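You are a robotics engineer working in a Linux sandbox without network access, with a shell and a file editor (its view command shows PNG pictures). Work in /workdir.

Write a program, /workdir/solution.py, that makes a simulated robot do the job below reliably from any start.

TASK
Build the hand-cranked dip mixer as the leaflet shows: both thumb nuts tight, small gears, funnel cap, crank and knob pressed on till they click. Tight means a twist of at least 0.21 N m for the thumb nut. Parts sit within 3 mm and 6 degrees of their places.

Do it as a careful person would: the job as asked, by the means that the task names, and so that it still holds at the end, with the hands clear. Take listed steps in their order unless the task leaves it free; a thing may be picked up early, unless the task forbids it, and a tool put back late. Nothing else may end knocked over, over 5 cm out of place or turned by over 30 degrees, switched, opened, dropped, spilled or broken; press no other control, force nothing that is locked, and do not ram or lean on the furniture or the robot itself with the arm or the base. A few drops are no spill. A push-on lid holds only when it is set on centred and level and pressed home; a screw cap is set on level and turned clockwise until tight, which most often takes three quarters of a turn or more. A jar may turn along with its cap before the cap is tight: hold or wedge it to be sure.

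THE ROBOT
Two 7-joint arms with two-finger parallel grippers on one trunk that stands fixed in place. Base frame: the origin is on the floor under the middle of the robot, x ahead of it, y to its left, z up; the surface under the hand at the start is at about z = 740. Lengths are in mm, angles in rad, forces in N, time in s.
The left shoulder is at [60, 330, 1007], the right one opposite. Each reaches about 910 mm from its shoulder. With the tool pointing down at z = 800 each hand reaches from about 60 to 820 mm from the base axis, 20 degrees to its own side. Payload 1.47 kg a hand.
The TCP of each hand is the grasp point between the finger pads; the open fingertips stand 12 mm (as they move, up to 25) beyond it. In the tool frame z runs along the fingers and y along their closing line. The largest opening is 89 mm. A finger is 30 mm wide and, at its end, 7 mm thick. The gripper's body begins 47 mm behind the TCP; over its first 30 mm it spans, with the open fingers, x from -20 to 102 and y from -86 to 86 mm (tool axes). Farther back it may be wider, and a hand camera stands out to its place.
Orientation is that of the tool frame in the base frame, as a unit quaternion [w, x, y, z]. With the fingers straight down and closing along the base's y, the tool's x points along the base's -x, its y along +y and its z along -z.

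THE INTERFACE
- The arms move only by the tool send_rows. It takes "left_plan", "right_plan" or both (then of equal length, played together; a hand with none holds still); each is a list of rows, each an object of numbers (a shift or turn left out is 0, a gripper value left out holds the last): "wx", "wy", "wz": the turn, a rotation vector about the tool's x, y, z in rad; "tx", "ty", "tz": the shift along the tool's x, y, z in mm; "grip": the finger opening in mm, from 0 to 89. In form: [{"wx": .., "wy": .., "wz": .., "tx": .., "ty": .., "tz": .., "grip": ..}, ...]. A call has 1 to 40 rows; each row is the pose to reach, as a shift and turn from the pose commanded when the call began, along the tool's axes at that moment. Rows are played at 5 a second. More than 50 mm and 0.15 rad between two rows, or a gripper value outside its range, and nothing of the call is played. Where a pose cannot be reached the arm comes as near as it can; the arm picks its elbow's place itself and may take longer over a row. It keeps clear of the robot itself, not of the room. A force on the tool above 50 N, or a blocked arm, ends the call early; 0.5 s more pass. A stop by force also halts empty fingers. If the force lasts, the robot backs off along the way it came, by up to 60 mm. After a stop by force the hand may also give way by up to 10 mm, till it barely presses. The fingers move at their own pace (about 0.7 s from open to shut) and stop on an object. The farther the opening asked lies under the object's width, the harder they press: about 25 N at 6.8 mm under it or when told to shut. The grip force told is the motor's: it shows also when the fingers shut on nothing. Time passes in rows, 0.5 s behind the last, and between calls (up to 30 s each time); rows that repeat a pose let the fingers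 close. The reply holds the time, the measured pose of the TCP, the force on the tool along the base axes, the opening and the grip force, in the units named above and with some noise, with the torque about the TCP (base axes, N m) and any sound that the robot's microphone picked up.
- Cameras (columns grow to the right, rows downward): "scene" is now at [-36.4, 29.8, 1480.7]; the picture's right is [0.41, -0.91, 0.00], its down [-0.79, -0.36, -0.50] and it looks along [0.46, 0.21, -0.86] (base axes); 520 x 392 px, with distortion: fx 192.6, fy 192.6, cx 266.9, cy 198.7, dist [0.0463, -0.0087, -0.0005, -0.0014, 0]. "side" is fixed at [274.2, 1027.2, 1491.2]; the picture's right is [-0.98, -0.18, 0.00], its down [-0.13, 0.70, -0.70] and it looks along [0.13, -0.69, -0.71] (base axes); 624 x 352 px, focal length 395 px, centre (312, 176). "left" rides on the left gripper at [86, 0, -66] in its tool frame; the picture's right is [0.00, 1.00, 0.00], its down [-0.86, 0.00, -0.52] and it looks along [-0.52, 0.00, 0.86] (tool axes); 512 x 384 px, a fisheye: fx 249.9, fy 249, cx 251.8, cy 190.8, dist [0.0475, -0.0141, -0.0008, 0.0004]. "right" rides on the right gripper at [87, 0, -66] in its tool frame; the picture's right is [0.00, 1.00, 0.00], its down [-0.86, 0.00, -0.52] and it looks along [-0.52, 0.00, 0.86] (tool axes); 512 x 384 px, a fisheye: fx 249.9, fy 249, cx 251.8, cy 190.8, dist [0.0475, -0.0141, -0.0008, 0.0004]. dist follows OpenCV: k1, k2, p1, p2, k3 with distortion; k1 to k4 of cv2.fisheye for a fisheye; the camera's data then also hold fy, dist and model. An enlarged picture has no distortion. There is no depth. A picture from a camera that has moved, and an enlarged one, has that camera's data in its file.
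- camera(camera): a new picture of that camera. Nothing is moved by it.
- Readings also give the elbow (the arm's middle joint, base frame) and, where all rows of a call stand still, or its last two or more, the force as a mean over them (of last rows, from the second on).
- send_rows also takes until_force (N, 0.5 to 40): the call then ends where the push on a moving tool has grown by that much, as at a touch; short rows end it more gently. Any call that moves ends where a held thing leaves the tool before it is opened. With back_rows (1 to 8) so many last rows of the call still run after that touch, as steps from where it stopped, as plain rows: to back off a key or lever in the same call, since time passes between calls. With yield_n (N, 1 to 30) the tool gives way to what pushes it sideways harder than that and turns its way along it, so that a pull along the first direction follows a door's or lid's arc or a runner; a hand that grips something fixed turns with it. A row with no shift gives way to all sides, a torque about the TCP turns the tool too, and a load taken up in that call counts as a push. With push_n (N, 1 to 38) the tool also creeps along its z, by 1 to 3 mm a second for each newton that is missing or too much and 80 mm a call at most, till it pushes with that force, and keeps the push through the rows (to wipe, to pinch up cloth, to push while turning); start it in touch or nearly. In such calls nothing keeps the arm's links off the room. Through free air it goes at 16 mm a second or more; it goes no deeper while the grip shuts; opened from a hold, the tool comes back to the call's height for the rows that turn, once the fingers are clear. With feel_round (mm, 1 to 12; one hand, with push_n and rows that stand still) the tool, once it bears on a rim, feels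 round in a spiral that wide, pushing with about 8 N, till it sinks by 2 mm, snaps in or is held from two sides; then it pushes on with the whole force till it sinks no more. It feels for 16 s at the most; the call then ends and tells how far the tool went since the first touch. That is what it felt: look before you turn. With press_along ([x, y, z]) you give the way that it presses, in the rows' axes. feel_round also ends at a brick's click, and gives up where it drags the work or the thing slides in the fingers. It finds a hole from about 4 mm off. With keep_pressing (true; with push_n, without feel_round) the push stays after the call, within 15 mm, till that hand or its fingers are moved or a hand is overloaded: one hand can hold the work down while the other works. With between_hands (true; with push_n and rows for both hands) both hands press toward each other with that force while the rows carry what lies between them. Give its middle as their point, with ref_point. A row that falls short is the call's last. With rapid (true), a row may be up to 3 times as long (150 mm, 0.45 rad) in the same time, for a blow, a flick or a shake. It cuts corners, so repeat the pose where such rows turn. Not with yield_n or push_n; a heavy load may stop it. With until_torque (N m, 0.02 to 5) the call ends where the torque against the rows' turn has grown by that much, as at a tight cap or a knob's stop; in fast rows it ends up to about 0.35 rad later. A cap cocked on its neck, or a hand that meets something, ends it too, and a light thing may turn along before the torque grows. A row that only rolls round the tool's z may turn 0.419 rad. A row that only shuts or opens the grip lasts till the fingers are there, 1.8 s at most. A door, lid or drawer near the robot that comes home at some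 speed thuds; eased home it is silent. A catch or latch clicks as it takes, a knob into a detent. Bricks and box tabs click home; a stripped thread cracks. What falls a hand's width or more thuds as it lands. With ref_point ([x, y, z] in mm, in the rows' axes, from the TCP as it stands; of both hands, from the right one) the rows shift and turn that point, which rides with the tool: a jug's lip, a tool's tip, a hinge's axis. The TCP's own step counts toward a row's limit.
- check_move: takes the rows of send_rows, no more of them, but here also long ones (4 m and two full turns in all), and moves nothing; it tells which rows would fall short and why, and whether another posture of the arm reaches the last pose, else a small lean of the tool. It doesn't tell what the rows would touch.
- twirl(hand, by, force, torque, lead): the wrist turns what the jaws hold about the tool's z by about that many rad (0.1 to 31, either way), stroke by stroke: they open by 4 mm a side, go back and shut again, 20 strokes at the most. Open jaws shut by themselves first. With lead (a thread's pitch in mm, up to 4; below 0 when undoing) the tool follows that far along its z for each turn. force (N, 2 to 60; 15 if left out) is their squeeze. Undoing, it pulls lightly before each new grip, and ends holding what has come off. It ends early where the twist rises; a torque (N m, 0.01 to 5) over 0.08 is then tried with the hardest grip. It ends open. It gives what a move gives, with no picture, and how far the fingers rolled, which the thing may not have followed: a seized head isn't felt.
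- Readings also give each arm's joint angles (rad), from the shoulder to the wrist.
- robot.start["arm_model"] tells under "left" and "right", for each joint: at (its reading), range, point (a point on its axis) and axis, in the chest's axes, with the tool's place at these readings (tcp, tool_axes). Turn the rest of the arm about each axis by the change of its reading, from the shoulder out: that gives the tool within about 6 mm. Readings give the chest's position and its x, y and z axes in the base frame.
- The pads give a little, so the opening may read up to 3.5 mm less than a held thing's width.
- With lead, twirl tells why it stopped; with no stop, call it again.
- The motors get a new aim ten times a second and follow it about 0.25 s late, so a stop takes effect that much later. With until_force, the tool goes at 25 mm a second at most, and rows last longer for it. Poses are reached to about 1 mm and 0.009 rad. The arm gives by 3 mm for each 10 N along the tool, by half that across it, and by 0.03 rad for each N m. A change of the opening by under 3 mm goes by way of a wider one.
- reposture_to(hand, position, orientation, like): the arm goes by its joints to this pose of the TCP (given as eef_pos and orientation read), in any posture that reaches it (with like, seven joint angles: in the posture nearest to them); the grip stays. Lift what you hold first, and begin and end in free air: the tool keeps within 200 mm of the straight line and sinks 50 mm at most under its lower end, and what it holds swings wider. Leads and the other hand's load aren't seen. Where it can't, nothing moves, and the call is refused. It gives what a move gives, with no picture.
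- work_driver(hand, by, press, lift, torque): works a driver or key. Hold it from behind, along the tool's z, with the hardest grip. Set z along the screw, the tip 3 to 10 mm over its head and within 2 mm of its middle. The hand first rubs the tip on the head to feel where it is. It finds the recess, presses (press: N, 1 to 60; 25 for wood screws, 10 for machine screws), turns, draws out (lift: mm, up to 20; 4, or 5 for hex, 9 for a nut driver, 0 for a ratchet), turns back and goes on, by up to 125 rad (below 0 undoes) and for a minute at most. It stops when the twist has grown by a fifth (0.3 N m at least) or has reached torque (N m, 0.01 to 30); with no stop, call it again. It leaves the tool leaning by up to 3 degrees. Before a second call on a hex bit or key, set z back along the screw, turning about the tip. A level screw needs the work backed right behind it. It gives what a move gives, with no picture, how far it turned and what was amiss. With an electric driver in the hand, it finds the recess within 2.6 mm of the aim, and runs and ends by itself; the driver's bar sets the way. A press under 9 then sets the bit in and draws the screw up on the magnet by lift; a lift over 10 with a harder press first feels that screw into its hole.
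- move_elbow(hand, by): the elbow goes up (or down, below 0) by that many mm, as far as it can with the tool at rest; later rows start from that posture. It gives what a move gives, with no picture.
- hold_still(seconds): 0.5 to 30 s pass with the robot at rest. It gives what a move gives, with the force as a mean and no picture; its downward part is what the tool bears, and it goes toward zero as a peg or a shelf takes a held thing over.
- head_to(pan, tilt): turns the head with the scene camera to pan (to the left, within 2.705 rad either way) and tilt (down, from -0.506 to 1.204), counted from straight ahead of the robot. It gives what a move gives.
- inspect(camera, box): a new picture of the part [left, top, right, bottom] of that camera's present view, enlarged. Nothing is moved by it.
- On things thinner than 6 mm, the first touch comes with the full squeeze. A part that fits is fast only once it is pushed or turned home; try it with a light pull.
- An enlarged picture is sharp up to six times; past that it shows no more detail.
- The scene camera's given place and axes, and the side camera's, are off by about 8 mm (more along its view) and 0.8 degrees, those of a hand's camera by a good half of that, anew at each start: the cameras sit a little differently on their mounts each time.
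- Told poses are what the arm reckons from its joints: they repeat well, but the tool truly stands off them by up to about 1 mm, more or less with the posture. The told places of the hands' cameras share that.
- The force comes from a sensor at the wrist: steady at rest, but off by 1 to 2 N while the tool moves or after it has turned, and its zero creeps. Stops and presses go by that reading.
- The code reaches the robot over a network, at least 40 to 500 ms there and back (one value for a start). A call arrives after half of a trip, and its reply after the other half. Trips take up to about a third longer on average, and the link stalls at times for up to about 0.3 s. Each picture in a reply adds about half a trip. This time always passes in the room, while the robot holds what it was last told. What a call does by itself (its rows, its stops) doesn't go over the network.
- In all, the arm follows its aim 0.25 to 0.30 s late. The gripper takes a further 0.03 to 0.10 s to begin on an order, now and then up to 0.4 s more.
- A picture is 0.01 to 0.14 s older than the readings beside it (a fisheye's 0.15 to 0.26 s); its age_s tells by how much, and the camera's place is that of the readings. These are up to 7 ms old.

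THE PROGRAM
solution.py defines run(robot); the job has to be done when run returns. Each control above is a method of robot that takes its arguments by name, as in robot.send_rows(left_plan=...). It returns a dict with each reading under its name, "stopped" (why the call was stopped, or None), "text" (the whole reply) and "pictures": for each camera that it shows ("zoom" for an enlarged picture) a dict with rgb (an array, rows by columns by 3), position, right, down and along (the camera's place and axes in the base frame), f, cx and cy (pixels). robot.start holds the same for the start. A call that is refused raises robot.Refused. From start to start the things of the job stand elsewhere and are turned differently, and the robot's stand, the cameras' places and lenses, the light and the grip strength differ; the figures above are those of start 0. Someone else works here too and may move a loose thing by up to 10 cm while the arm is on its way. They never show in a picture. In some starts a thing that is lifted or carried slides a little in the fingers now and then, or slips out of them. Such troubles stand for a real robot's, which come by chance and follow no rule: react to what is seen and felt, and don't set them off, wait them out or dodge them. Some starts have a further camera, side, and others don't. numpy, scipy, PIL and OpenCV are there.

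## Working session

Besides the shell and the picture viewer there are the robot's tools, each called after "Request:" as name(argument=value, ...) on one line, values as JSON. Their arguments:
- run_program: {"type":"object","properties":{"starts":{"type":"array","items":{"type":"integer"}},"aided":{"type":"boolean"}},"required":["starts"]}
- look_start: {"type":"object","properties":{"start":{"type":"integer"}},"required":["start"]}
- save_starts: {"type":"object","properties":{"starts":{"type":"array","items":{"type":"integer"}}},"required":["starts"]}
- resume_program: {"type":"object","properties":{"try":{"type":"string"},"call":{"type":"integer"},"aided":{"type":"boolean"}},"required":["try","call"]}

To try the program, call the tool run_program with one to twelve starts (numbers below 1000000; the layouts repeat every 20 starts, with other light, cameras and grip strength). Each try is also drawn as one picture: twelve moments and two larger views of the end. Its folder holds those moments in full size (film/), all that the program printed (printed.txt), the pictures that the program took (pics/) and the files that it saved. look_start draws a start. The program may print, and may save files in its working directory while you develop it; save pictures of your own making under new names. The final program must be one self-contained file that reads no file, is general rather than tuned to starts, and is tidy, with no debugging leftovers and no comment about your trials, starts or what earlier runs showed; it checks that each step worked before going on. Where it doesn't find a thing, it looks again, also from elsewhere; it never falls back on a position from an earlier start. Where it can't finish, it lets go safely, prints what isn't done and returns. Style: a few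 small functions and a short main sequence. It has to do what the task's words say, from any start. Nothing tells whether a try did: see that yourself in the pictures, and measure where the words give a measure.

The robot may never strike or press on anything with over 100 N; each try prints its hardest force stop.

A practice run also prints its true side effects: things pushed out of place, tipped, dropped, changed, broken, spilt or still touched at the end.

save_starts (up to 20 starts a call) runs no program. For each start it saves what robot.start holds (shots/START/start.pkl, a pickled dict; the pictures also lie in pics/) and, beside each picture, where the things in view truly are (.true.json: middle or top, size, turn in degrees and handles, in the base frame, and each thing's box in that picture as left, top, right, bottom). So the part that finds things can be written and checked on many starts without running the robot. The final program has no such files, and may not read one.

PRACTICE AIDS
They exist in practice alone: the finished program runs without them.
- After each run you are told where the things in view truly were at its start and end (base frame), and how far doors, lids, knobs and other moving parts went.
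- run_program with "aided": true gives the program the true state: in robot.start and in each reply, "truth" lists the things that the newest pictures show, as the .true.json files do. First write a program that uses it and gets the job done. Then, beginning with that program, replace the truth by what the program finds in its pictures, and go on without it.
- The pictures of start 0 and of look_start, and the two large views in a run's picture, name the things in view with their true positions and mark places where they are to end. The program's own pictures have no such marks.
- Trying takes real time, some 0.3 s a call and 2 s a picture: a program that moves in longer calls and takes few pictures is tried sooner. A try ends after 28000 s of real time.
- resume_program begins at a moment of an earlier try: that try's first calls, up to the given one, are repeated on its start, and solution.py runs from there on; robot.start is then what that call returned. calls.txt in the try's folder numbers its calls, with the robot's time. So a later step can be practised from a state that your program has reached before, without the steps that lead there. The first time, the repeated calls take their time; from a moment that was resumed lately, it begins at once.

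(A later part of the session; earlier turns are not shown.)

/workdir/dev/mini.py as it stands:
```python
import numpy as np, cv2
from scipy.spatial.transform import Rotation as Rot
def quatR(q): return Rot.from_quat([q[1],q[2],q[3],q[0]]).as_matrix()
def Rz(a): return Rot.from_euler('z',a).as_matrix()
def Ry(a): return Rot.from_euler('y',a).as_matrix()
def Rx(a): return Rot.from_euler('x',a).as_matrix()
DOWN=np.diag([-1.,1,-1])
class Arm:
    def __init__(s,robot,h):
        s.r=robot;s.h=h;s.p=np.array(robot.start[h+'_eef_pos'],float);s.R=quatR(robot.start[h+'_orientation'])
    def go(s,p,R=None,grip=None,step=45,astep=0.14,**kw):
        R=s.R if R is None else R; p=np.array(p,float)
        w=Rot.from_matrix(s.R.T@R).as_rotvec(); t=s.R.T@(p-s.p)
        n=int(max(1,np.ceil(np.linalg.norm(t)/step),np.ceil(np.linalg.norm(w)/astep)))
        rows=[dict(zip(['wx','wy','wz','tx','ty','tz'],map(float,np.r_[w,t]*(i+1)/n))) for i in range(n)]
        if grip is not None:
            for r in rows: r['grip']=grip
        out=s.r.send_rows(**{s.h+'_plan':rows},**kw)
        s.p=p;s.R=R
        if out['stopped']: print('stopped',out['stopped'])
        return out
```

Request:
run_program(starts=[0])

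```text
start 0: the program ran to its end; ended at 5 s after 11 calls; force stops 0; side effects: none; picture: runs/003_start0/film.png
truly, at the start (base frame, mm): mixer base middle [395.0, 220.0, 813.0], turned -90.0 degrees; bowl ring middle [334.0, 417.0, 747.0], turned -93.0 degrees; dip bowl middle [453.0, 409.0, 775.0], turned -91.0 degrees; gear deck middle [362.0, 595.0, 776.0], turned 40.0 degrees; mixer whisk middle [405.0, 99.0, 754.0], turned -100.0 degrees; mixer whisk middle [619.0, -146.0, 785.0], turned 128.0 degrees; thrust washer middle [385.0, 53.0, 761.0], turned -90.0 degrees; drive gear middle [255.0, -8.0, 778.0], turned 0.0 degrees; spacer sleeve middle [308.0, -176.0, 762.0], turned -56.0 degrees; spacer sleeve middle [199.0, 80.0, 752.0], turned 155.0 degrees; gear cover middle [576.0, 550.0, 765.0], turned 0.0 degrees; feed funnel middle [472.0, -90.0, 811.0], turned -98.0 degrees; small gear middle [527.0, 274.0, 749.0], turned -87.0 degrees; small gear middle [264.0, 253.0, 749.0], turned -44.0 degrees; thumb nut middle [225.0, 167.0, 748.0], turned -16.0 degrees; thumb nut middle [456.0, -196.0, 748.0], turned -62.0 degrees
truly, at the end (base frame, mm): mixer base middle [395.0, 220.0, 813.0], turned -90.0 degrees; bowl ring middle [334.0, 417.0, 747.0], turned -93.0 degrees; dip bowl middle [453.0, 409.0, 775.0], turned -91.0 degrees; gear deck middle [362.0, 595.0, 776.0], turned 40.0 degrees; mixer whisk middle [405.0, 99.0, 754.0], turned -100.0 degrees; mixer whisk middle [619.0, -146.0, 785.0], turned 128.0 degrees; thrust washer middle [385.0, 53.0, 761.0], turned -90.0 degrees; drive gear middle [255.0, -8.0, 778.0], turned 0.0 degrees; spacer sleeve middle [308.0, -176.0, 762.0], turned -56.0 degrees; spacer sleeve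 middle [199.0, 80.0, 752.0], turned 155.0 degrees; gear cover middle [576.0, 550.0, 765.0], turned 0.0 degrees; feed funnel middle [472.0, -90.0, 811.0], turned -98.0 degrees; small gear middle [527.0, 274.0, 749.0], turned -87.0 degrees; small gear middle [264.0, 253.0, 749.0], turned -44.0 degrees; thumb nut middle [225.0, 167.0, 748.0], turned -16.0 degrees; thumb nut middle [456.0, -196.0, 748.0], turned -62.0 degrees
316.2,  171.5, 1083.6]), 'right': array([ 0.0028,  1.    , -0.004 ]), 'down': array([0.6275, 0.0013, 0.7786]), 'along': array([ 0.7787, -0.0047, -0.6275]), 'f': 524.5, 'cx': 47.6, 'cy': 299.5, 'age_s': 0.228, 'rgb': (512, 512, 3)}
1.62 times; it has an f, cx and cy of its own {'position': array([ 316.3,  171.6, 1083.6]), 'right': array([ 0.0028,  1.    , -0.0041]), 'down': array([0.6275, 0.0014, 0.7786]), 'along': array([ 0.7787, -0.0048, -0.6275]), 'f': 403.6, 'cx': 495.7, 'cy': 536.7, 'age_s': 0.217, 'rgb': (512, 512, 3)}
1.71 times; it has an f, cx and cy of its own {'position': array([ 316.3,  171.6, 1083.7]), 'right': array([ 0.0028,  1.    , -0.0042]), 'down': array([0.6275, 0.0014, 0.7786]), 'along': array([ 0.7787, -0.0048, -0.6274]), 'f': 427.5, 'cx': 45.2, 'cy': 541.9, 'age_s': 0.21, 'rgb': (512, 512, 3)}
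2.23 times; it has an f, cx and cy of its own {'position': array([ 316.3,  171.6, 1083.7]), 'right': array([ 0.0027,  1.    , -0.0041]), 'down': array([0.6274, 0.0014, 0.7786]), 'along': array([ 0.7787, -0.0047, -0.6274]), 'f': 558.1, 'cx': 260.9, 'cy': 114.1, 'age_s': 0.223, 'rgb': (512, 512, 3)}
4.39 times; it has an f, cx and cy of its own {'position': array([ -36.4,   29.8, 1480.7]), 'right': array([ 0.413 , -0.9107,  0.    ]), 'down': array([-0.7874, -0.3571, -0.5025]), 'along': array([ 0.4576,  0.2075, -0.8646]), 'f': 844.9, 'cx': 30.0, 'cy': 492.5, 'age_s': 0.047, 'rgb': (392, 520, 3)}
1.96 times; it has an f, cx and cy of its own {'position': array([ 274.2, 1027.2, 1491.2]), 'right': array([-0.984 , -0.1781,  0.    ]), 'down': array([-0.1264,  0.6982, -0.7047]), 'along': array([ 0.1255, -0.6934, -0.7095]), 'f': 771.8, 'cx': 413.7, 'cy': 50.8, 'age_s': 0.031, 'rgb': (352, 624, 3)}
time_s: 4.5
left_eef_pos: [419.9, 169.3, 1050.3]
left_orientation: [0.174, 0.001, 0.985, -0.002]
left_contact_force: [0.4, 0.0, 0.0]
left_wrist_torque: [0.0, 0.06, 0.0]
left_width: 88.8
left_grasp_force: 0.0
left_joint angles: [1.175, -0.634, -0.529, 2.37, -0.586, 1.112, -2.244]
left_elbow: [32.0, 465.9, 1270.0]
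right_eef_pos: [441.6, -137.1, 1019.4]
right_orientation: [-0.001, 0.003, 1.0, 0.002]
right_contact_force: [0.2, 0.2, -0.1]
right_wrist_torque: [-0.02, 0.04, 0.0]
right_width: 88.8
right_grasp_force: 0.1
right_joint angles: [0.984, -0.192, -0.476, 2.072, -0.089, 1.243, -2.594]
right_elbow: [74.1, -351.9, 1304.1]
chest position: [0.0, 0.1, 1007.0]
chest axes: [[1.0, 0.0, 0.0], [0.0, 1.0, 0.0], [0.0, 0.0, 1.0]]
head pan, tilt: [0.002, 0.901] dict_keys([])
```

```bash
cd /workdir; ls -R runs/003_start0 | head -60; head -40 runs/003_start0/printed.txt | cut -c1-300; cat runs/003_start0/calls.txt | cut -c1-200
```

```text
runs/003_start0:
calls.txt
film
film.png
pics
printed.txt
solution.py

runs/003_start0/film:
00_0s.png
01_0s.png
02_0s.png
03_0s.png
04_0s.png
05_0s.png
06_5s.png
07_5s.png
08_5s.png
09_5s.png
10_5s.png
11_5s.png

runs/003_start0/pics:
000_left.json
000_left.png
000_right.json
000_right.png
000_scene.json
000_scene.png
000_side.json
000_side.png
002_left.json
002_left.png
003_zoom.json
003_zoom.png
004_zoom.json
004_zoom.png
005_zoom.json
005_zoom.png
006_zoom.json
006_zoom.png
007_zoom.json
007_zoom.png
008_zoom.json
008_zoom.png
009_zoom.json
009_zoom.png
010_zoom.json
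010_zoom.png
time_s: 1.2
left_eef_pos: [419.5, 170.4, 1050.2]
left_orientation: [0.174, 0.001, 0.985, 0.0]
left_contact_force: [-0.1, 0.2, -0.3]
left_wrist_torque: [-0.03, 0.0, -0.01]
left_width: 88.8
left_grasp_force: 0.0
left_joint angles: [1.173, -0.635, -0.525, 2.372, -0.588, 1.115, -2.243]
left_elbow: [31.2, 467.2, 1270.0]
right_eef_pos: [441.5, -137.0, 1019.5]
right_orientation: [-0.001, 0.003, 1.0, 0.002]
right_contact_force: [-0.6, -0.1, -0.1]
right_wrist_torque: [0.01, -0.08, 0.0]
right_width: 88.8
right_grasp_force: 0.1
right_joint angles: [0.984, -0.192, -0.476, 2.07, -0.089, 1.243, -2.594]
right_elbow: [74.8, -352.0, 1303.9]
left joints allow a turn about the tool's z of: [1.222, -6.283]
chest position: [0.0, 0.1, 1007.0]
chest axes: [[1.0, 0.0, 0.0], [0.0, 1.0, 0.0], [0.0, 0.0, 1.0]]
head pan, tilt: [0.426, 1.044]
dict_keys(['stopped', 'text', 'time_s', 'left_eef_pos', 'left_orientation', 'left_contact_force', 'left_wrist_torque', 'left_width', 'left_grasp_force', 'left_joint angles', 'left_elbow', 'right_eef_pos', 'right_orientation', 'right_contact_force', 'right_wrist_torque', 'right_width', 'right_grasp_f
taken
2.01 times; it has an f, cx and cy of its own {'position': array([ 316.2,  171.4, 1083.6]), 'right': array([ 0.0026,  1.    , -0.0035]), 'down': array([0.6273, 0.001 , 0.7788]), 'along': array([ 0.7789, -0.0043, -0.6273]), 'f': 502.9, 'cx': 494.8, 'cy': 299.2, 'age_s': 0.208, 'rgb': (512, 512, 3)}
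2.10 times; it has an f, cx and cy of its own {'position': array([ 316.2,  171.5, 1083.6]), 'right': array([ 0.0028,  1.    , -0.004 ]), 'down': array([0.6275, 0.0013, 0.7786]), 'along': array([ 0.7787, -0.0047, -0.6275]), 'f': 524.5, 'cx': 47.6, 'cy': 299.5, 'age_s': 0.228, 'rgb': (512, 512, 3)}
1.62 times; it has an f, cx and cy of its own {'position': array([ 316.3,  171.6, 1083.6]), 'right': array([ 0.0028,  1.    , -0.0041]), 'down': array([0.6275, 0.0014, 0.7786]), 'along': array([ 0.7787, -0.0048, -0.6275]), 'f': 403.6, 'cx': 495.7, 'cy': 536.7, 'age_s': 0.217, 'rgb': (512, 512, 3)}
1.71 times; it has an f, cx and cy of its own {'position': array([ 316.3,  171.6, 1083.7]), 'right': array([ 0.0028,  1.    , -0.0042]), 'down': array([0.6275, 0.0014, 0.7786]), 'along': array([ 0.7787, -0.0048, -0.6274]), 'f': 427.5, 'cx': 45.2, 'cy': 541.9, 'age_s': 0.21, 'rgb': (512, 512, 3)}
2.23 times; it has an f, cx and cy of its own {'position': array([ 316.3,  171.6, 1083.7]), 'right': array([ 0.0027,  1.    , -0.0041]), 'down': array([0.6274, 0.0014, 0.7786]), 'along': array([ 0.7787, -0.0047, -0.6274]), 'f': 558.1, 'cx': 260.9, 'cy': 114.1, 'age_s': 0.223, 'rgb': (512, 512, 3)}
4.39 times; it has an f, cx and cy of its own {'position': array([ -36.4,   29.8, 1480.7]), 'right': array([ 0.413 , -0.9107,  0.    ]), 'down': array([-0.7874, -0.3571, -0.5025]), 'along': array([ 0.4576,  0.2075, -0.8646]), 'f': 844.9, 'cx': 30.0, 'cy': 492.5, 'age_s': 0.047, 'rgb': (392, 520, 3)}
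1.96 times; it has an f, cx and cy of its own {'position': array([ 274.2, 1027.2, 1491.2]), 'right': array([-0.984 , -0.1781,  0.    ]), 'down': array([-0.1264,  0.6982, -0.7047]), 'along': array([ 0.1255, -0.6934, -0.7095]), 'f': 771.8, 'cx': 413.7, 'cy': 50.8, 'age_s': 0.031, 'rgb': (352, 624, 3)}
time_s: 4.5
left_eef_pos: [419.9, 169.3, 1050.3]
left_orientation: [0.174, 0.001, 0.985, -0.002]
left_contact_force: [0.4, 0.0, 0.0]
left_wrist_torque: [0.0, 0.06, 0.0]
left_width: 88.8
left_grasp_force: 0.0
left_joint angles: [1.175, -0.634, -0.529, 2.37, -0.586, 1.112, -2.244]
left_elbow: [32.0, 465.9, 1270.0]
right_eef_pos: [441.6, -137.1, 1019.4]
1 1.2 s send_rows
2 1.4 s camera
3 1.6 s inspect
4 1.8 s inspect
5 2.0 s inspect
6 2.2 s inspect
7 2.4 s inspect
8 2.6 s inspect
9 2.9 s inspect
10 3.0 s inspect
11 4.5 s head_to
```

View /workdir/runs/003_start0/pics/002_left.png

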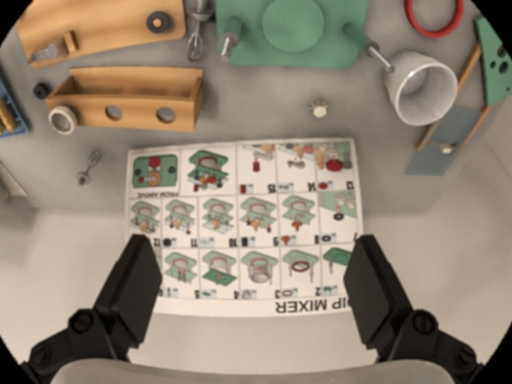

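View /workdir/runs/003_start0/pics/007_zoom.png

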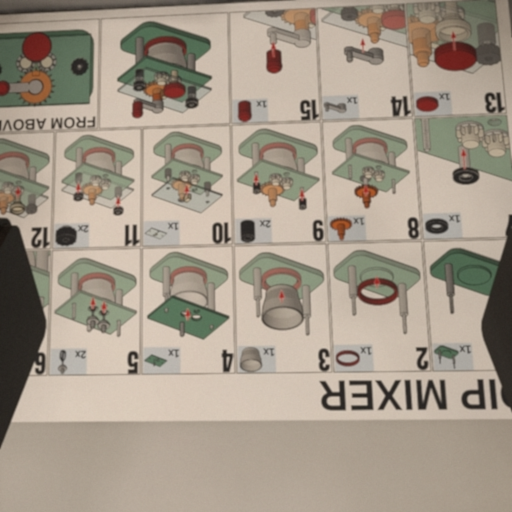

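View /workdir/runs/003_start0/pics/009_zoom.png

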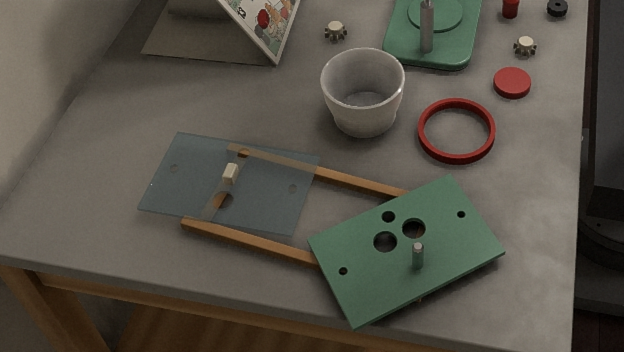

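View /workdir/runs/003_start0/pics/010_zoom.png

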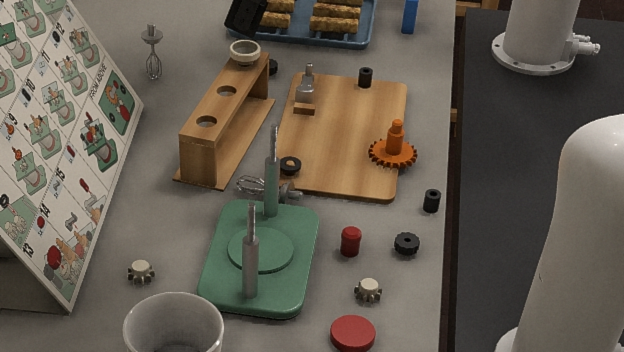

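```bash
cd /workdir; cat dev/mini.py > solution.py; cat >> solution.py <<'E'
import pickle
def run(robot):
    L=Arm(robot,'left');Rr=Arm(robot,'right')
    o=L.go([520,150,1010],Ry(-0.35)@DOWN)
    robot.hold_still(seconds=1)
    P=[robot.camera(camera='left')['pictures']['left']]
    for y in range(70,330,65):
        for x in range(70,420,65):
            P.append(robot.inspect(camera='left',box=[x,y,x+80,y+80])['pictures']['zoom'])
    o=L.go([540,150,1080],Ry(-0.35)@DOWN)
    robot.hold_still(seconds=1)
    P.append(robot.camera(camera='left')['pictures']['left'])
    for y in range(130,280,65):
        for x in range(90,420,65):
            P.append(robot.inspect(camera='left',box=[x,y,x+80,y+80])['pictures']['zoom'])
    pickle.dump(P,open('P.pkl','wb'))
E
```

```text
(no output)
```

Request:
run_program(starts=[0])

```text
start 0: the program ran to its end; ended at 15 s after 48 calls; force stops 0; side effects: none; picture: runs/004_start0/film.png
truly, at the start (base frame, mm): mixer base middle [395.0, 220.0, 813.0], turned -90.0 degrees; bowl ring middle [334.0, 417.0, 747.0], turned -93.0 degrees; dip bowl middle [453.0, 409.0, 775.0], turned -91.0 degrees; gear deck middle [362.0, 595.0, 776.0], turned 40.0 degrees; mixer whisk middle [405.0, 99.0, 754.0], turned -100.0 degrees; mixer whisk middle [619.0, -146.0, 785.0], turned 128.0 degrees; thrust washer middle [385.0, 53.0, 761.0], turned -90.0 degrees; drive gear middle [255.0, -8.0, 778.0], turned 0.0 degrees; spacer sleeve middle [308.0, -176.0, 762.0], turned -56.0 degrees; spacer sleeve middle [199.0, 80.0, 752.0], turned 155.0 degrees; gear cover middle [576.0, 550.0, 765.0], turned 0.0 degrees; feed funnel middle [472.0, -90.0, 811.0], turned -98.0 degrees; small gear middle [527.0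, 274.0, 749.0], turned -87.0 degrees; small gear middle [264.0, 253.0, 749.0], turned -44.0 degrees; thumb nut middle [225.0, 167.0, 748.0], turned -16.0 degrees; thumb nut middle [456.0, -196.0, 748.0], turned -62.0 degrees
truly, at the end (base frame, mm): mixer base middle [395.0, 220.0, 813.0], turned -90.0 degrees; bowl ring middle [334.0, 417.0, 747.0], turned -93.0 degrees; dip bowl middle [453.0, 409.0, 775.0], turned -91.0 degrees; gear deck middle [362.0, 595.0, 776.0], turned 40.0 degrees; mixer whisk middle [405.0, 99.0, 754.0], turned -100.0 degrees; mixer whisk middle [619.0, -146.0, 785.0], turned 128.0 degrees; thrust washer middle [385.0, 53.0, 761.0], turned -90.0 degrees; drive gear middle [255.0, -8.0, 778.0], turned 0.0 degrees; spacer sleeve middle [308.0, -176.0, 762.0], turned -56.0 degrees; spacer sleeve middle [199.0, 80.0, 752.0], turned 155.0 degrees; gear cover middle [576.0, 550.0, 765.0], turned 0.0 degrees; feed funnel middle [472.0, -90.0, 811.0], turned -98.0 degrees; small gear middle [527.0, 274.0, 749.0], turned -87.0 degrees; small gear middle [264.0, 253.0, 749.0], turned -44.0 degrees; thumb nut middle [225.0, 167.0, 748.0], turned -16.0 degrees; thumb nut middle [456.0, -196.0, 748.0], turned -62.0 degrees
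```

```bash
cd /workdir; ls runs/004_start0; cat > dev/leaf.py <<'E'
import pickle,numpy as np,cv2
P=pickle.load(open('runs/004_start0/P.pkl','rb'))
def mosaic(Z,f,W,H,cx,cy):
    out=np.zeros((H,W,3),np.float32);wt=np.zeros((H,W,1),np.float32)
    for z in Z:
        s=f/z['f']
        M=np.array([[s,0,cx-s*z['cx']],[0,s,cy-s*z['cy']]])
        m=np.zeros(z['rgb'].shape[:2],np.float32);m[6:-6,6:-6]=1
        m=cv2.distanceTransform(m.astype(np.uint8),cv2.DIST_L2,3)**3
        w=cv2.warpAffine(m,M,(W,H))[...,None]
        out+=cv2.warpAffine(z['rgb'].astype(np.float32),M,(W,H),flags=cv2.INTER_CUBIC)*w;wt+=w
    return (out/np.maximum(wt,1e-6)).clip(0,255).astype(np.uint8)
idx=[i for i,p in enumerate(P) if 'model' in p]
print(idx,[round(p['f']) for p in P])
a=mosaic(P[1:idx[1]],1400,2400,1800,1200,750)
b=mosaic(P[idx[1]+1:],1400,2400,1200,1200,400)
cv2.imwrite('dev/leafA.png',a[::-1,::-1,::-1]);cv2.imwrite('dev/leafB.png',b[::-1,::-1,::-1])
cv2.imwrite('dev/leafAs.png',cv2.resize(a[::-1,::-1,::-1],None,fx=.5,fy=.5,interpolation=cv2.INTER_AREA))
E
python3 dev/leaf.py
```

```text
P.pkl
calls.txt
film
film.png
pics
printed.txt
solution.py
[0, 25] [250, 988, 1298, 1412, 1348, 1115, 749, 1131, 1426, 1557, 1500, 1251, 891, 1064, 1375, 1506, 1456, 1191, 826, 890, 1141, 1270, 1195, 1018, 656, 250, 1228, 1482, 1555, 1432, 1144, 761, 1183, 1452, 1520, 1398, 1096, 716, 1015, 1214, 1298, 1174, 925, 559]
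```

View /workdir/dev/leafAs.png

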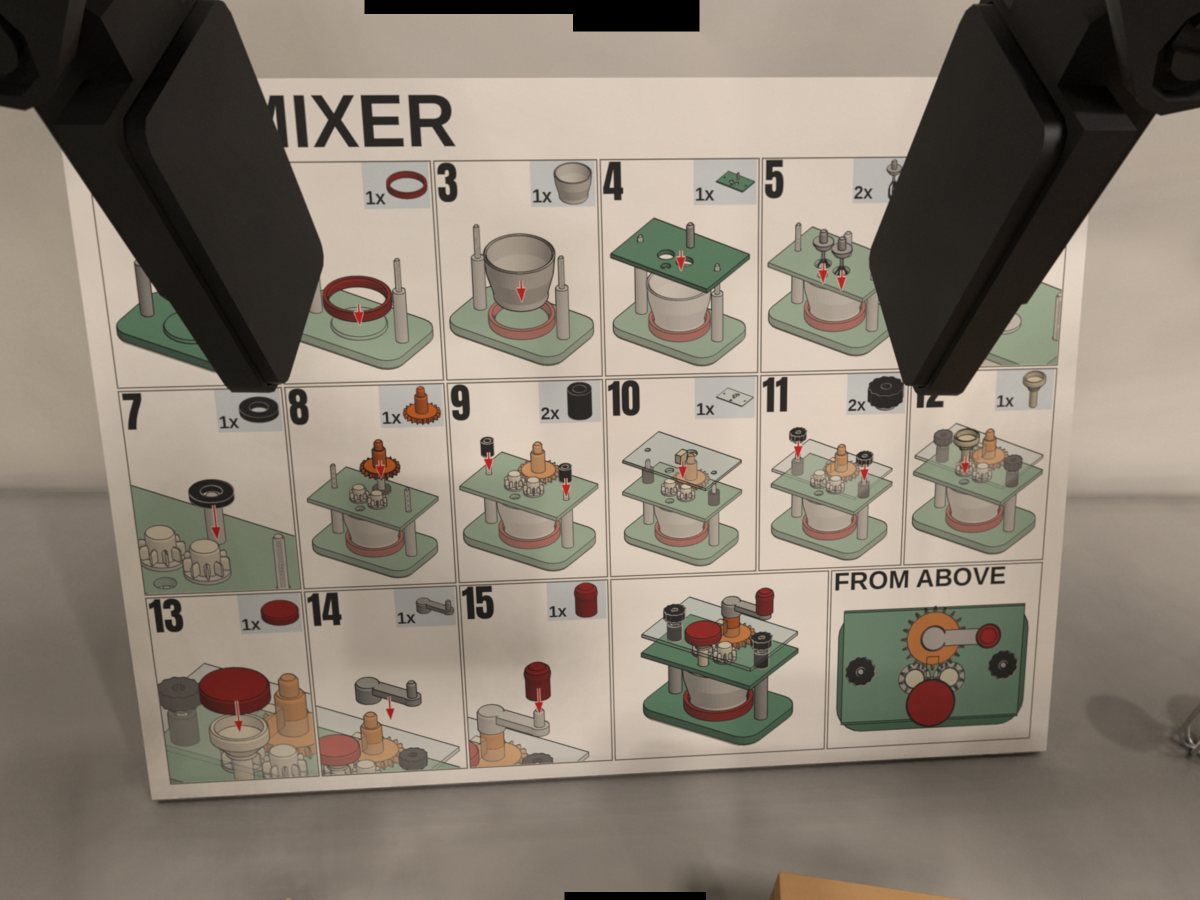

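```bash
cd /workdir; python3 -c "
import cv2
a=cv2.imread('dev/leafA.png');b=cv2.imread('dev/leafB.png')
cv2.imwrite('dev/t1.png',a[720:1600,220:1260])
cv2.imwrite('dev/t2.png',a[720:1540,1200:2180])
cv2.imwrite('dev/t3.png',cv2.resize(b,None,fx=.6,fy=.6,interpolation=cv2.INTER_AREA))
"
```

```text
(no output)
```

View /workdir/dev/t1.png

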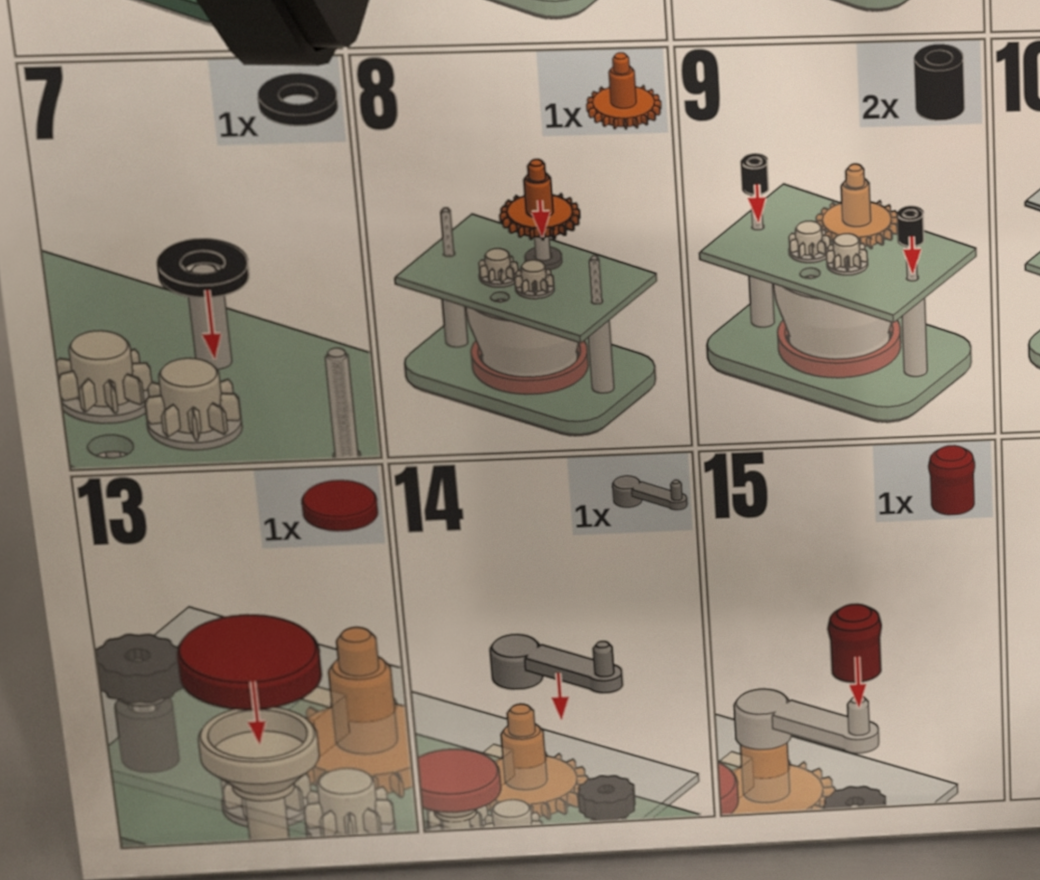

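View /workdir/dev/t2.png

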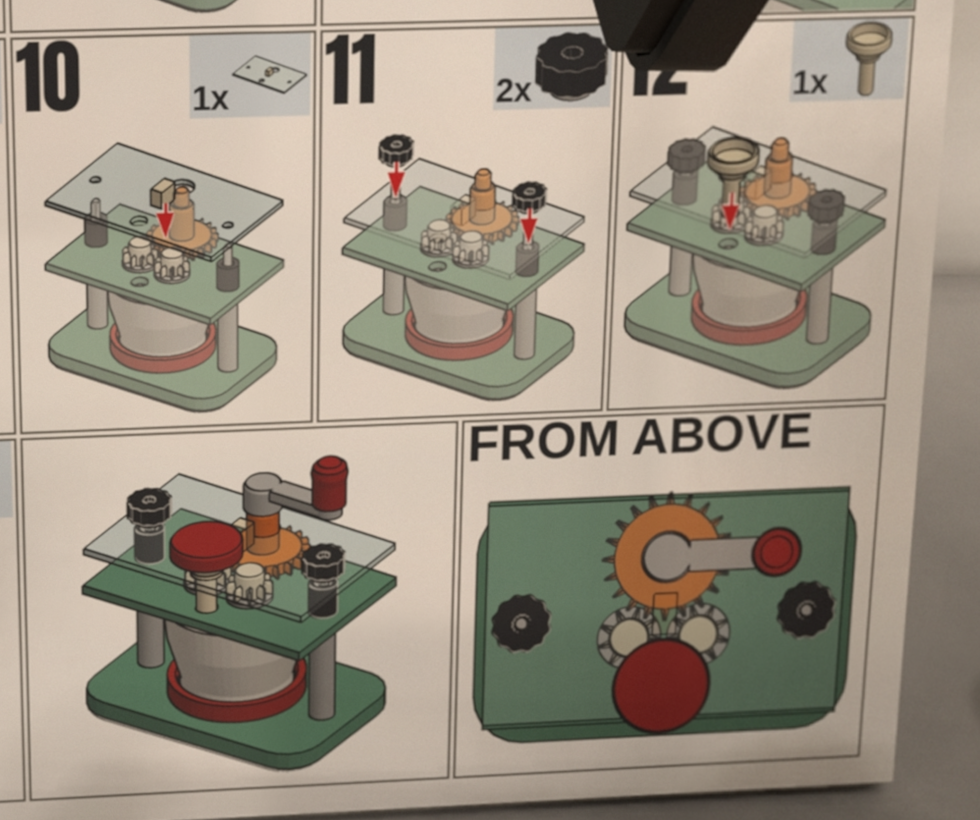

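View /workdir/dev/t3.png

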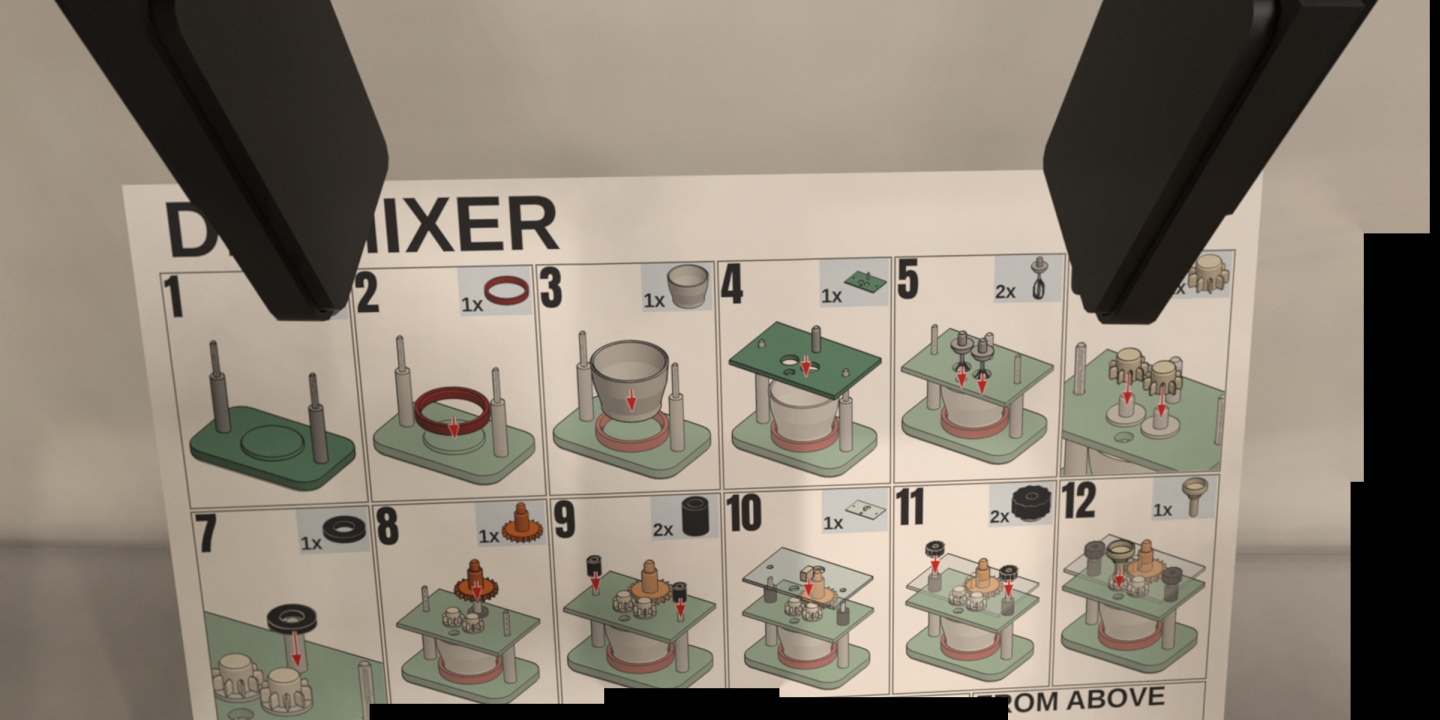

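```bash
cd /workdir; cat > dev/ortho.py <<'E'
import numpy as np,cv2,pickle
def project(c,P):
    d=np.asarray(P,float)-c['position']
    x,y,z=d@c['right'],d@c['down'],d@c['along']
    m=c.get('model')
    if m=='fisheye':
        r=np.hypot(x,y)+1e-9;th=np.arctan2(r,z);k=c['dist'];t2=th*th
        td=th*(1+t2*(k[0]+t2*(k[1]+t2*(k[2]+t2*k[3]))));a,b=x/r*td,y/r*td
    else:
        a,b=x/z,y/z
        if m=='radial':
            k=c['dist'];r2=a*a+b*b;g=1+r2*(k[0]+r2*(k[1]+r2*k[4]))
            a,b=a*g+2*k[2]*a*b+k[3]*(r2+2*a*a),b*g+k[2]*(r2+2*b*b)+2*k[3]*a*b
    return np.stack([c['f']*a+c['cx'],c.get('fy',c['f'])*b+c['cy']],-1)
def ortho(c,x0,x1,y0,y1,z,s):
    X,Y=np.meshgrid(np.arange(x1,x0,-s),np.arange(y1,y0,-s),indexing='ij')
    uv=project(c,np.stack([X,Y,np.full_like(X,z,dtype=float)],-1)).astype(np.float32)
    return cv2.remap(c['rgb'],uv[...,0],uv[...,1],cv2.INTER_CUBIC)
if __name__=='__main__':
  for g in range(2):
    ims=[]
    for s in range(g*10,g*10+10):
        d=pickle.load(open(f'shots/{s}/start.pkl','rb'))
        P=d['pictures']
        L=ortho(P['left'],130,780,-30,720,745,1.6);R=ortho(P['right'],130,780,-500,-30,745,1.6)
        im=np.hstack([L,R]);cv2.putText(im,str(s),(5,25),0,1,(255,255,0),2);ims.append(im)
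    cv2.imwrite(f'dev/all{g}.png',np.vstack([np.hstack(ims[i:i+2]) for i in range(0,10,2)])[...,::-1])
E
python3 dev/ortho.py; python3 -c "
import pickle
for s in range(20):
    d=pickle.load(open(f'/workdir/shots/{s}/start.pkl','rb'));print(s,list(d['pictures']),d['left_eef_pos'],d['right_eef_pos'],d['chest position'],d['pictures']['left']['f'],d['pictures']['scene']['f'],d['pictures']['scene']['rgb'].shape)
"
```

```text
0 ['scene', 'right', 'left', 'side'] [443.7, 292.4, 1040.2] [441.6, -137.1, 1019.5] [0.0, 0.1, 1007.0] 249.9 192.6 (392, 520, 3)
1 ['scene', 'right', 'left', 'side'] [442.5, 135.4, 990.4] [428.8, -174.5, 1015.9] [0.1, 0.0, 1007.1] 249.9 247.1 (392, 520, 3)
2 ['scene', 'right', 'left', 'side'] [550.8, 370.9, 987.7] [451.6, -100.5, 992.1] [-0.0, -0.1, 1006.9] 249.9 197.3 (392, 520, 3)
3 ['scene', 'right', 'left', 'side'] [369.8, 130.2, 1081.1] [364.6, -142.6, 1088.1] [0.1, -0.0, 1006.9] 249.9 216.0 (392, 520, 3)
4 ['scene', 'right', 'left', 'side'] [392.9, 357.0, 1043.0] [385.6, -67.3, 1051.8] [0.2, -0.1, 1007.0] 249.9 263.6 (392, 520, 3)
5 ['scene', 'right', 'left', 'side'] [408.3, 217.9, 1070.2] [438.6, -147.4, 1008.0] [-0.0, 0.1, 1007.1] 249.9 265.1 (392, 520, 3)
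6 ['scene', 'right', 'left', 'side'] [467.8, 258.1, 998.5] [442.5, -133.9, 989.2] [0.1, -0.1, 1006.9] 249.9 212.5 (392, 520, 3)
7 ['scene', 'right', 'left', 'side'] [461.5, 35.4, 992.4] [437.8, -406.2, 1075.5] [-0.0, -0.1, 1007.0] 249.9 194.8 (392, 520, 3)
8 ['scene', 'right', 'left', 'side'] [466.7, 402.9, 1088.4] [448.7, -113.2, 1019.7] [0.0, 0.0, 1007.1] 249.9 257.8 (392, 520, 3)
9 ['scene', 'right', 'left', 'side'] [441.8, 138.5, 1039.7] [430.6, -168.4, 1021.9] [-0.2, 0.1, 1006.9] 249.9 199.5 (392, 520, 3)
10 ['scene', 'right', 'left', 'side'] [448.6, 113.1, 1028.0] [387.9, -252.6, 1094.3] [-0.0, -0.0, 1007.1] 249.9 215.3 (392, 520, 3)
11 ['scene', 'right', 'left', 'side'] [391.8, 327.4, 1073.0] [387.2, -53.3, 1064.9] [-0.2, 0.0, 1007.0] 249.9 258.9 (392, 520, 3)
12 ['scene', 'right', 'left', 'side'] [423.7, 187.6, 1077.8] [433.0, -163.4, 1049.6] [-0.2, 0.1, 1007.2] 249.9 244.1 (392, 520, 3)
13 ['scene', 'right', 'left', 'side'] [363.7, 285.0, 1093.9] [443.1, -134.3, 1050.7] [-0.1, 0.1, 1006.8] 249.9 265.6 (392, 520, 3)
14 ['scene', 'right', 'left', 'side'] [450.8, 456.0, 1010.0] [462.2, 9.9, 1090.8] [0.2, -0.0, 1007.2] 249.9 235.5 (392, 520, 3)
15 ['scene', 'right', 'left', 'side'] [429.9, 318.1, 1062.8] [496.2, -66.9, 1048.2] [0.0, -0.1, 1007.0] 249.9 211.1 (392, 520, 3)
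16 ['scene', 'right', 'left', 'side'] [454.6, 88.3, 1005.8] [398.4, -235.2, 1060.1] [0.1, 0.2, 1007.2] 249.9 265.8 (392, 520, 3)
17 ['scene', 'right', 'left', 'side'] [545.8, 329.3, 1004.8] [446.9, -118.5, 986.8] [-0.0, -0.1, 1006.9] 249.9 221.0 (392, 520, 3)
18 ['scene', 'right', 'left', 'side'] [460.0, 355.4, 1044.2] [389.3, -41.4, 1072.6] [-0.1, 0.1, 1006.9] 249.9 197.8 (392, 520, 3)
19 ['scene', 'right', 'left', 'side'] [404.2, 281.8, 1039.2] [382.2, -84.2, 1093.5] [0.0, -0.1, 1006.9] 249.9 255.1 (392, 520, 3)
```

View /workdir/dev/all0.png

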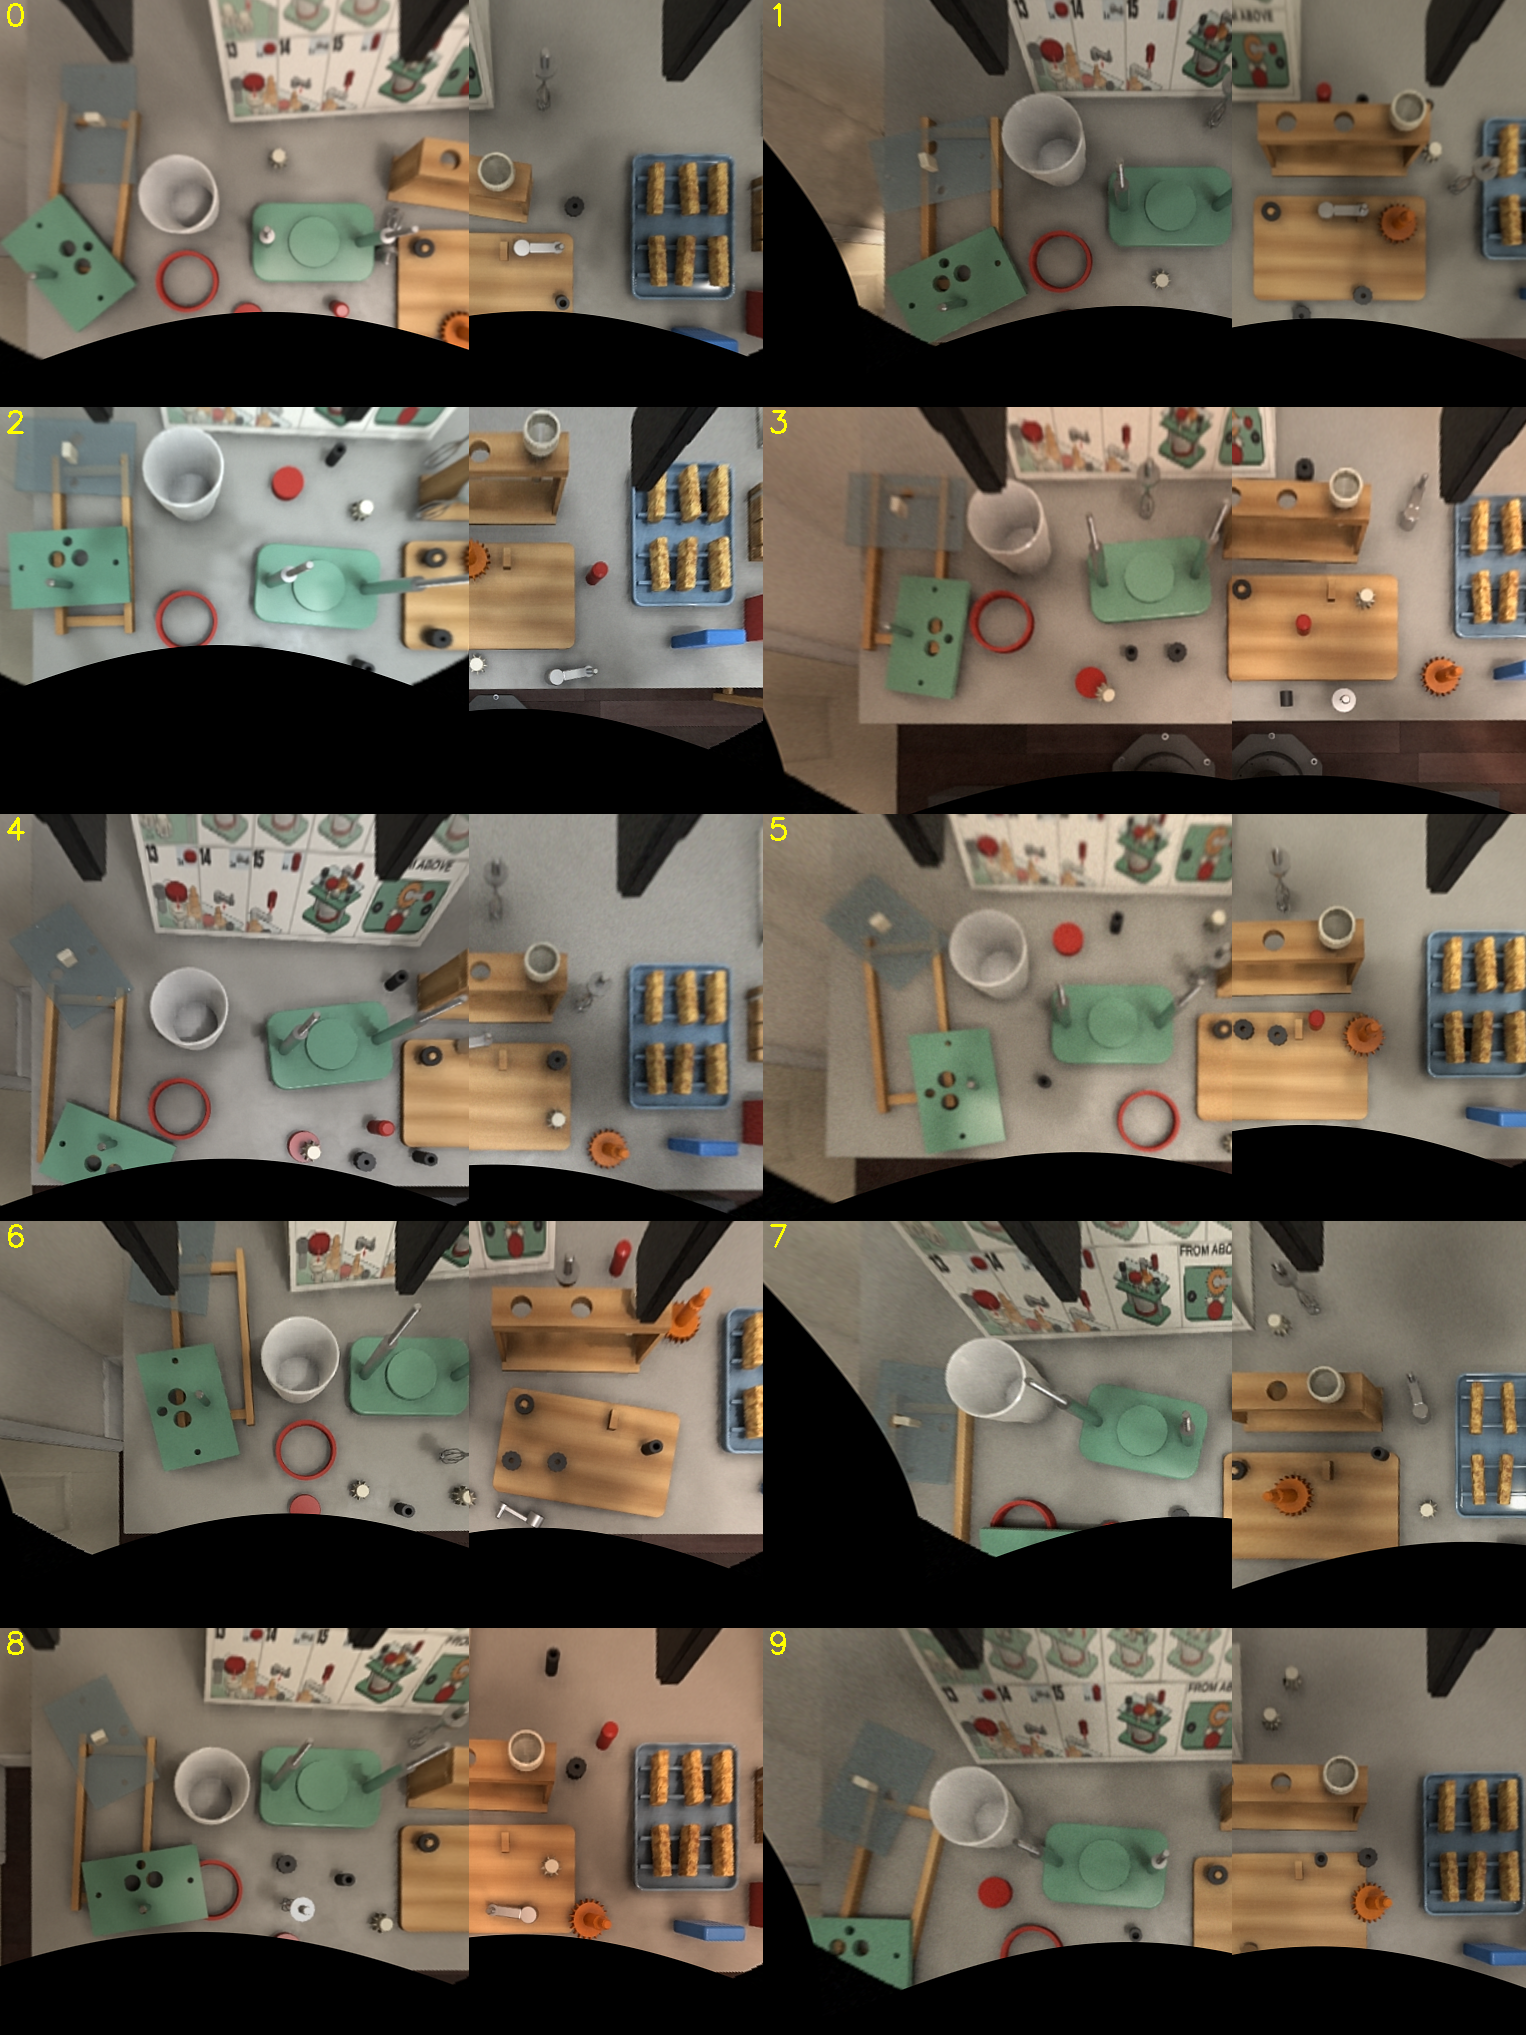

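```bash
cd /workdir; cat > dev/lf.py <<'E'
import pickle,numpy as np
P=pickle.load(open('runs/004_start0/P.pkl','rb'))
def ray(c,u,v,W,H,cx,cy,s):
    u=W-1-u/s;v=H-1-v/s
    d=c['along']+c['right']*(u-cx)/1400+c['down']*(v-cy)/1400;return c['position'],d/np.linalg.norm(d)
A=lambda u,v:ray(P[3],u,v,2400,1800,1200,750,.5);B=lambda u,v:ray(P[28],u,v,2400,1200,1200,400,.6)
def tri(*rs):
    M=sum(np.eye(3)-np.outer(d,d) for p,d in rs);b=sum((np.eye(3)-np.outer(d,d))@p for p,d in rs);return np.linalg.solve(M,b)
for u,v in((152,799),(1047,750)):
    p,d=A(u,v);print(p+d*(740-p[2])/d[2])
print(tri(A(434,162),B(535,265)),tri(A(761,158),B(893,256)),tri(A(453,100),B(556,200)))
E
python3 dev/lf.py; cat dev/mini.py > solution.py; cat >> solution.py <<'E'
import pickle
def run(robot):
    P=[]
    A={h:Arm(robot,h) for h in('left','right')}
    def view(h,x,y,tilt,z=1100):
        R=Ry(tilt)@DOWN
        o=A[h].go(np.array([x,y,z])-R@[86,0,-66],R)
        o=robot.hold_still(seconds=0.5)
        c=robot.inspect(camera=h,box=[132,10,372,250])
        p=c['pictures']['zoom'];p['hand']=h;p['tcp']=o[h+'_eef_pos'];p['q']=o[h+'_orientation'];p['j']=o[h+'_joint angles'];P.append(p)
    A['left'].go([430,400,1060])
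    A['right'].go([430,-300,1060])
    for x,y,t in[(280,-330,.35),(420,-330,.3),(520,-330,.05),(520,-160,.05),(420,-160,.3),(280,-160,.35),(280,0,.35),(420,0,.2),(490,0,.0)]: view('right',x,y,t)
    A['right'].go([430,-300,1060],DOWN)
    for x,y,t in[(520,520,.05),(420,520,.3),(280,520,.35),(280,340,.35),(420,340,.3),(520,340,.05),(520,170,.05),(420,170,.3),(280,170,.35)]: view('left',x,y,t)
    pickle.dump(P,open('P.pkl','wb'))
E
```

```text
[588.5084762  358.32163529 740.        ]
[616.75007495 -70.28560869 740.        ]
[728.48904716 218.96364932 979.73553853] [737.54745557  85.08312953 979.76496465] [740.12381408 210.60280317 999.82011866]
```

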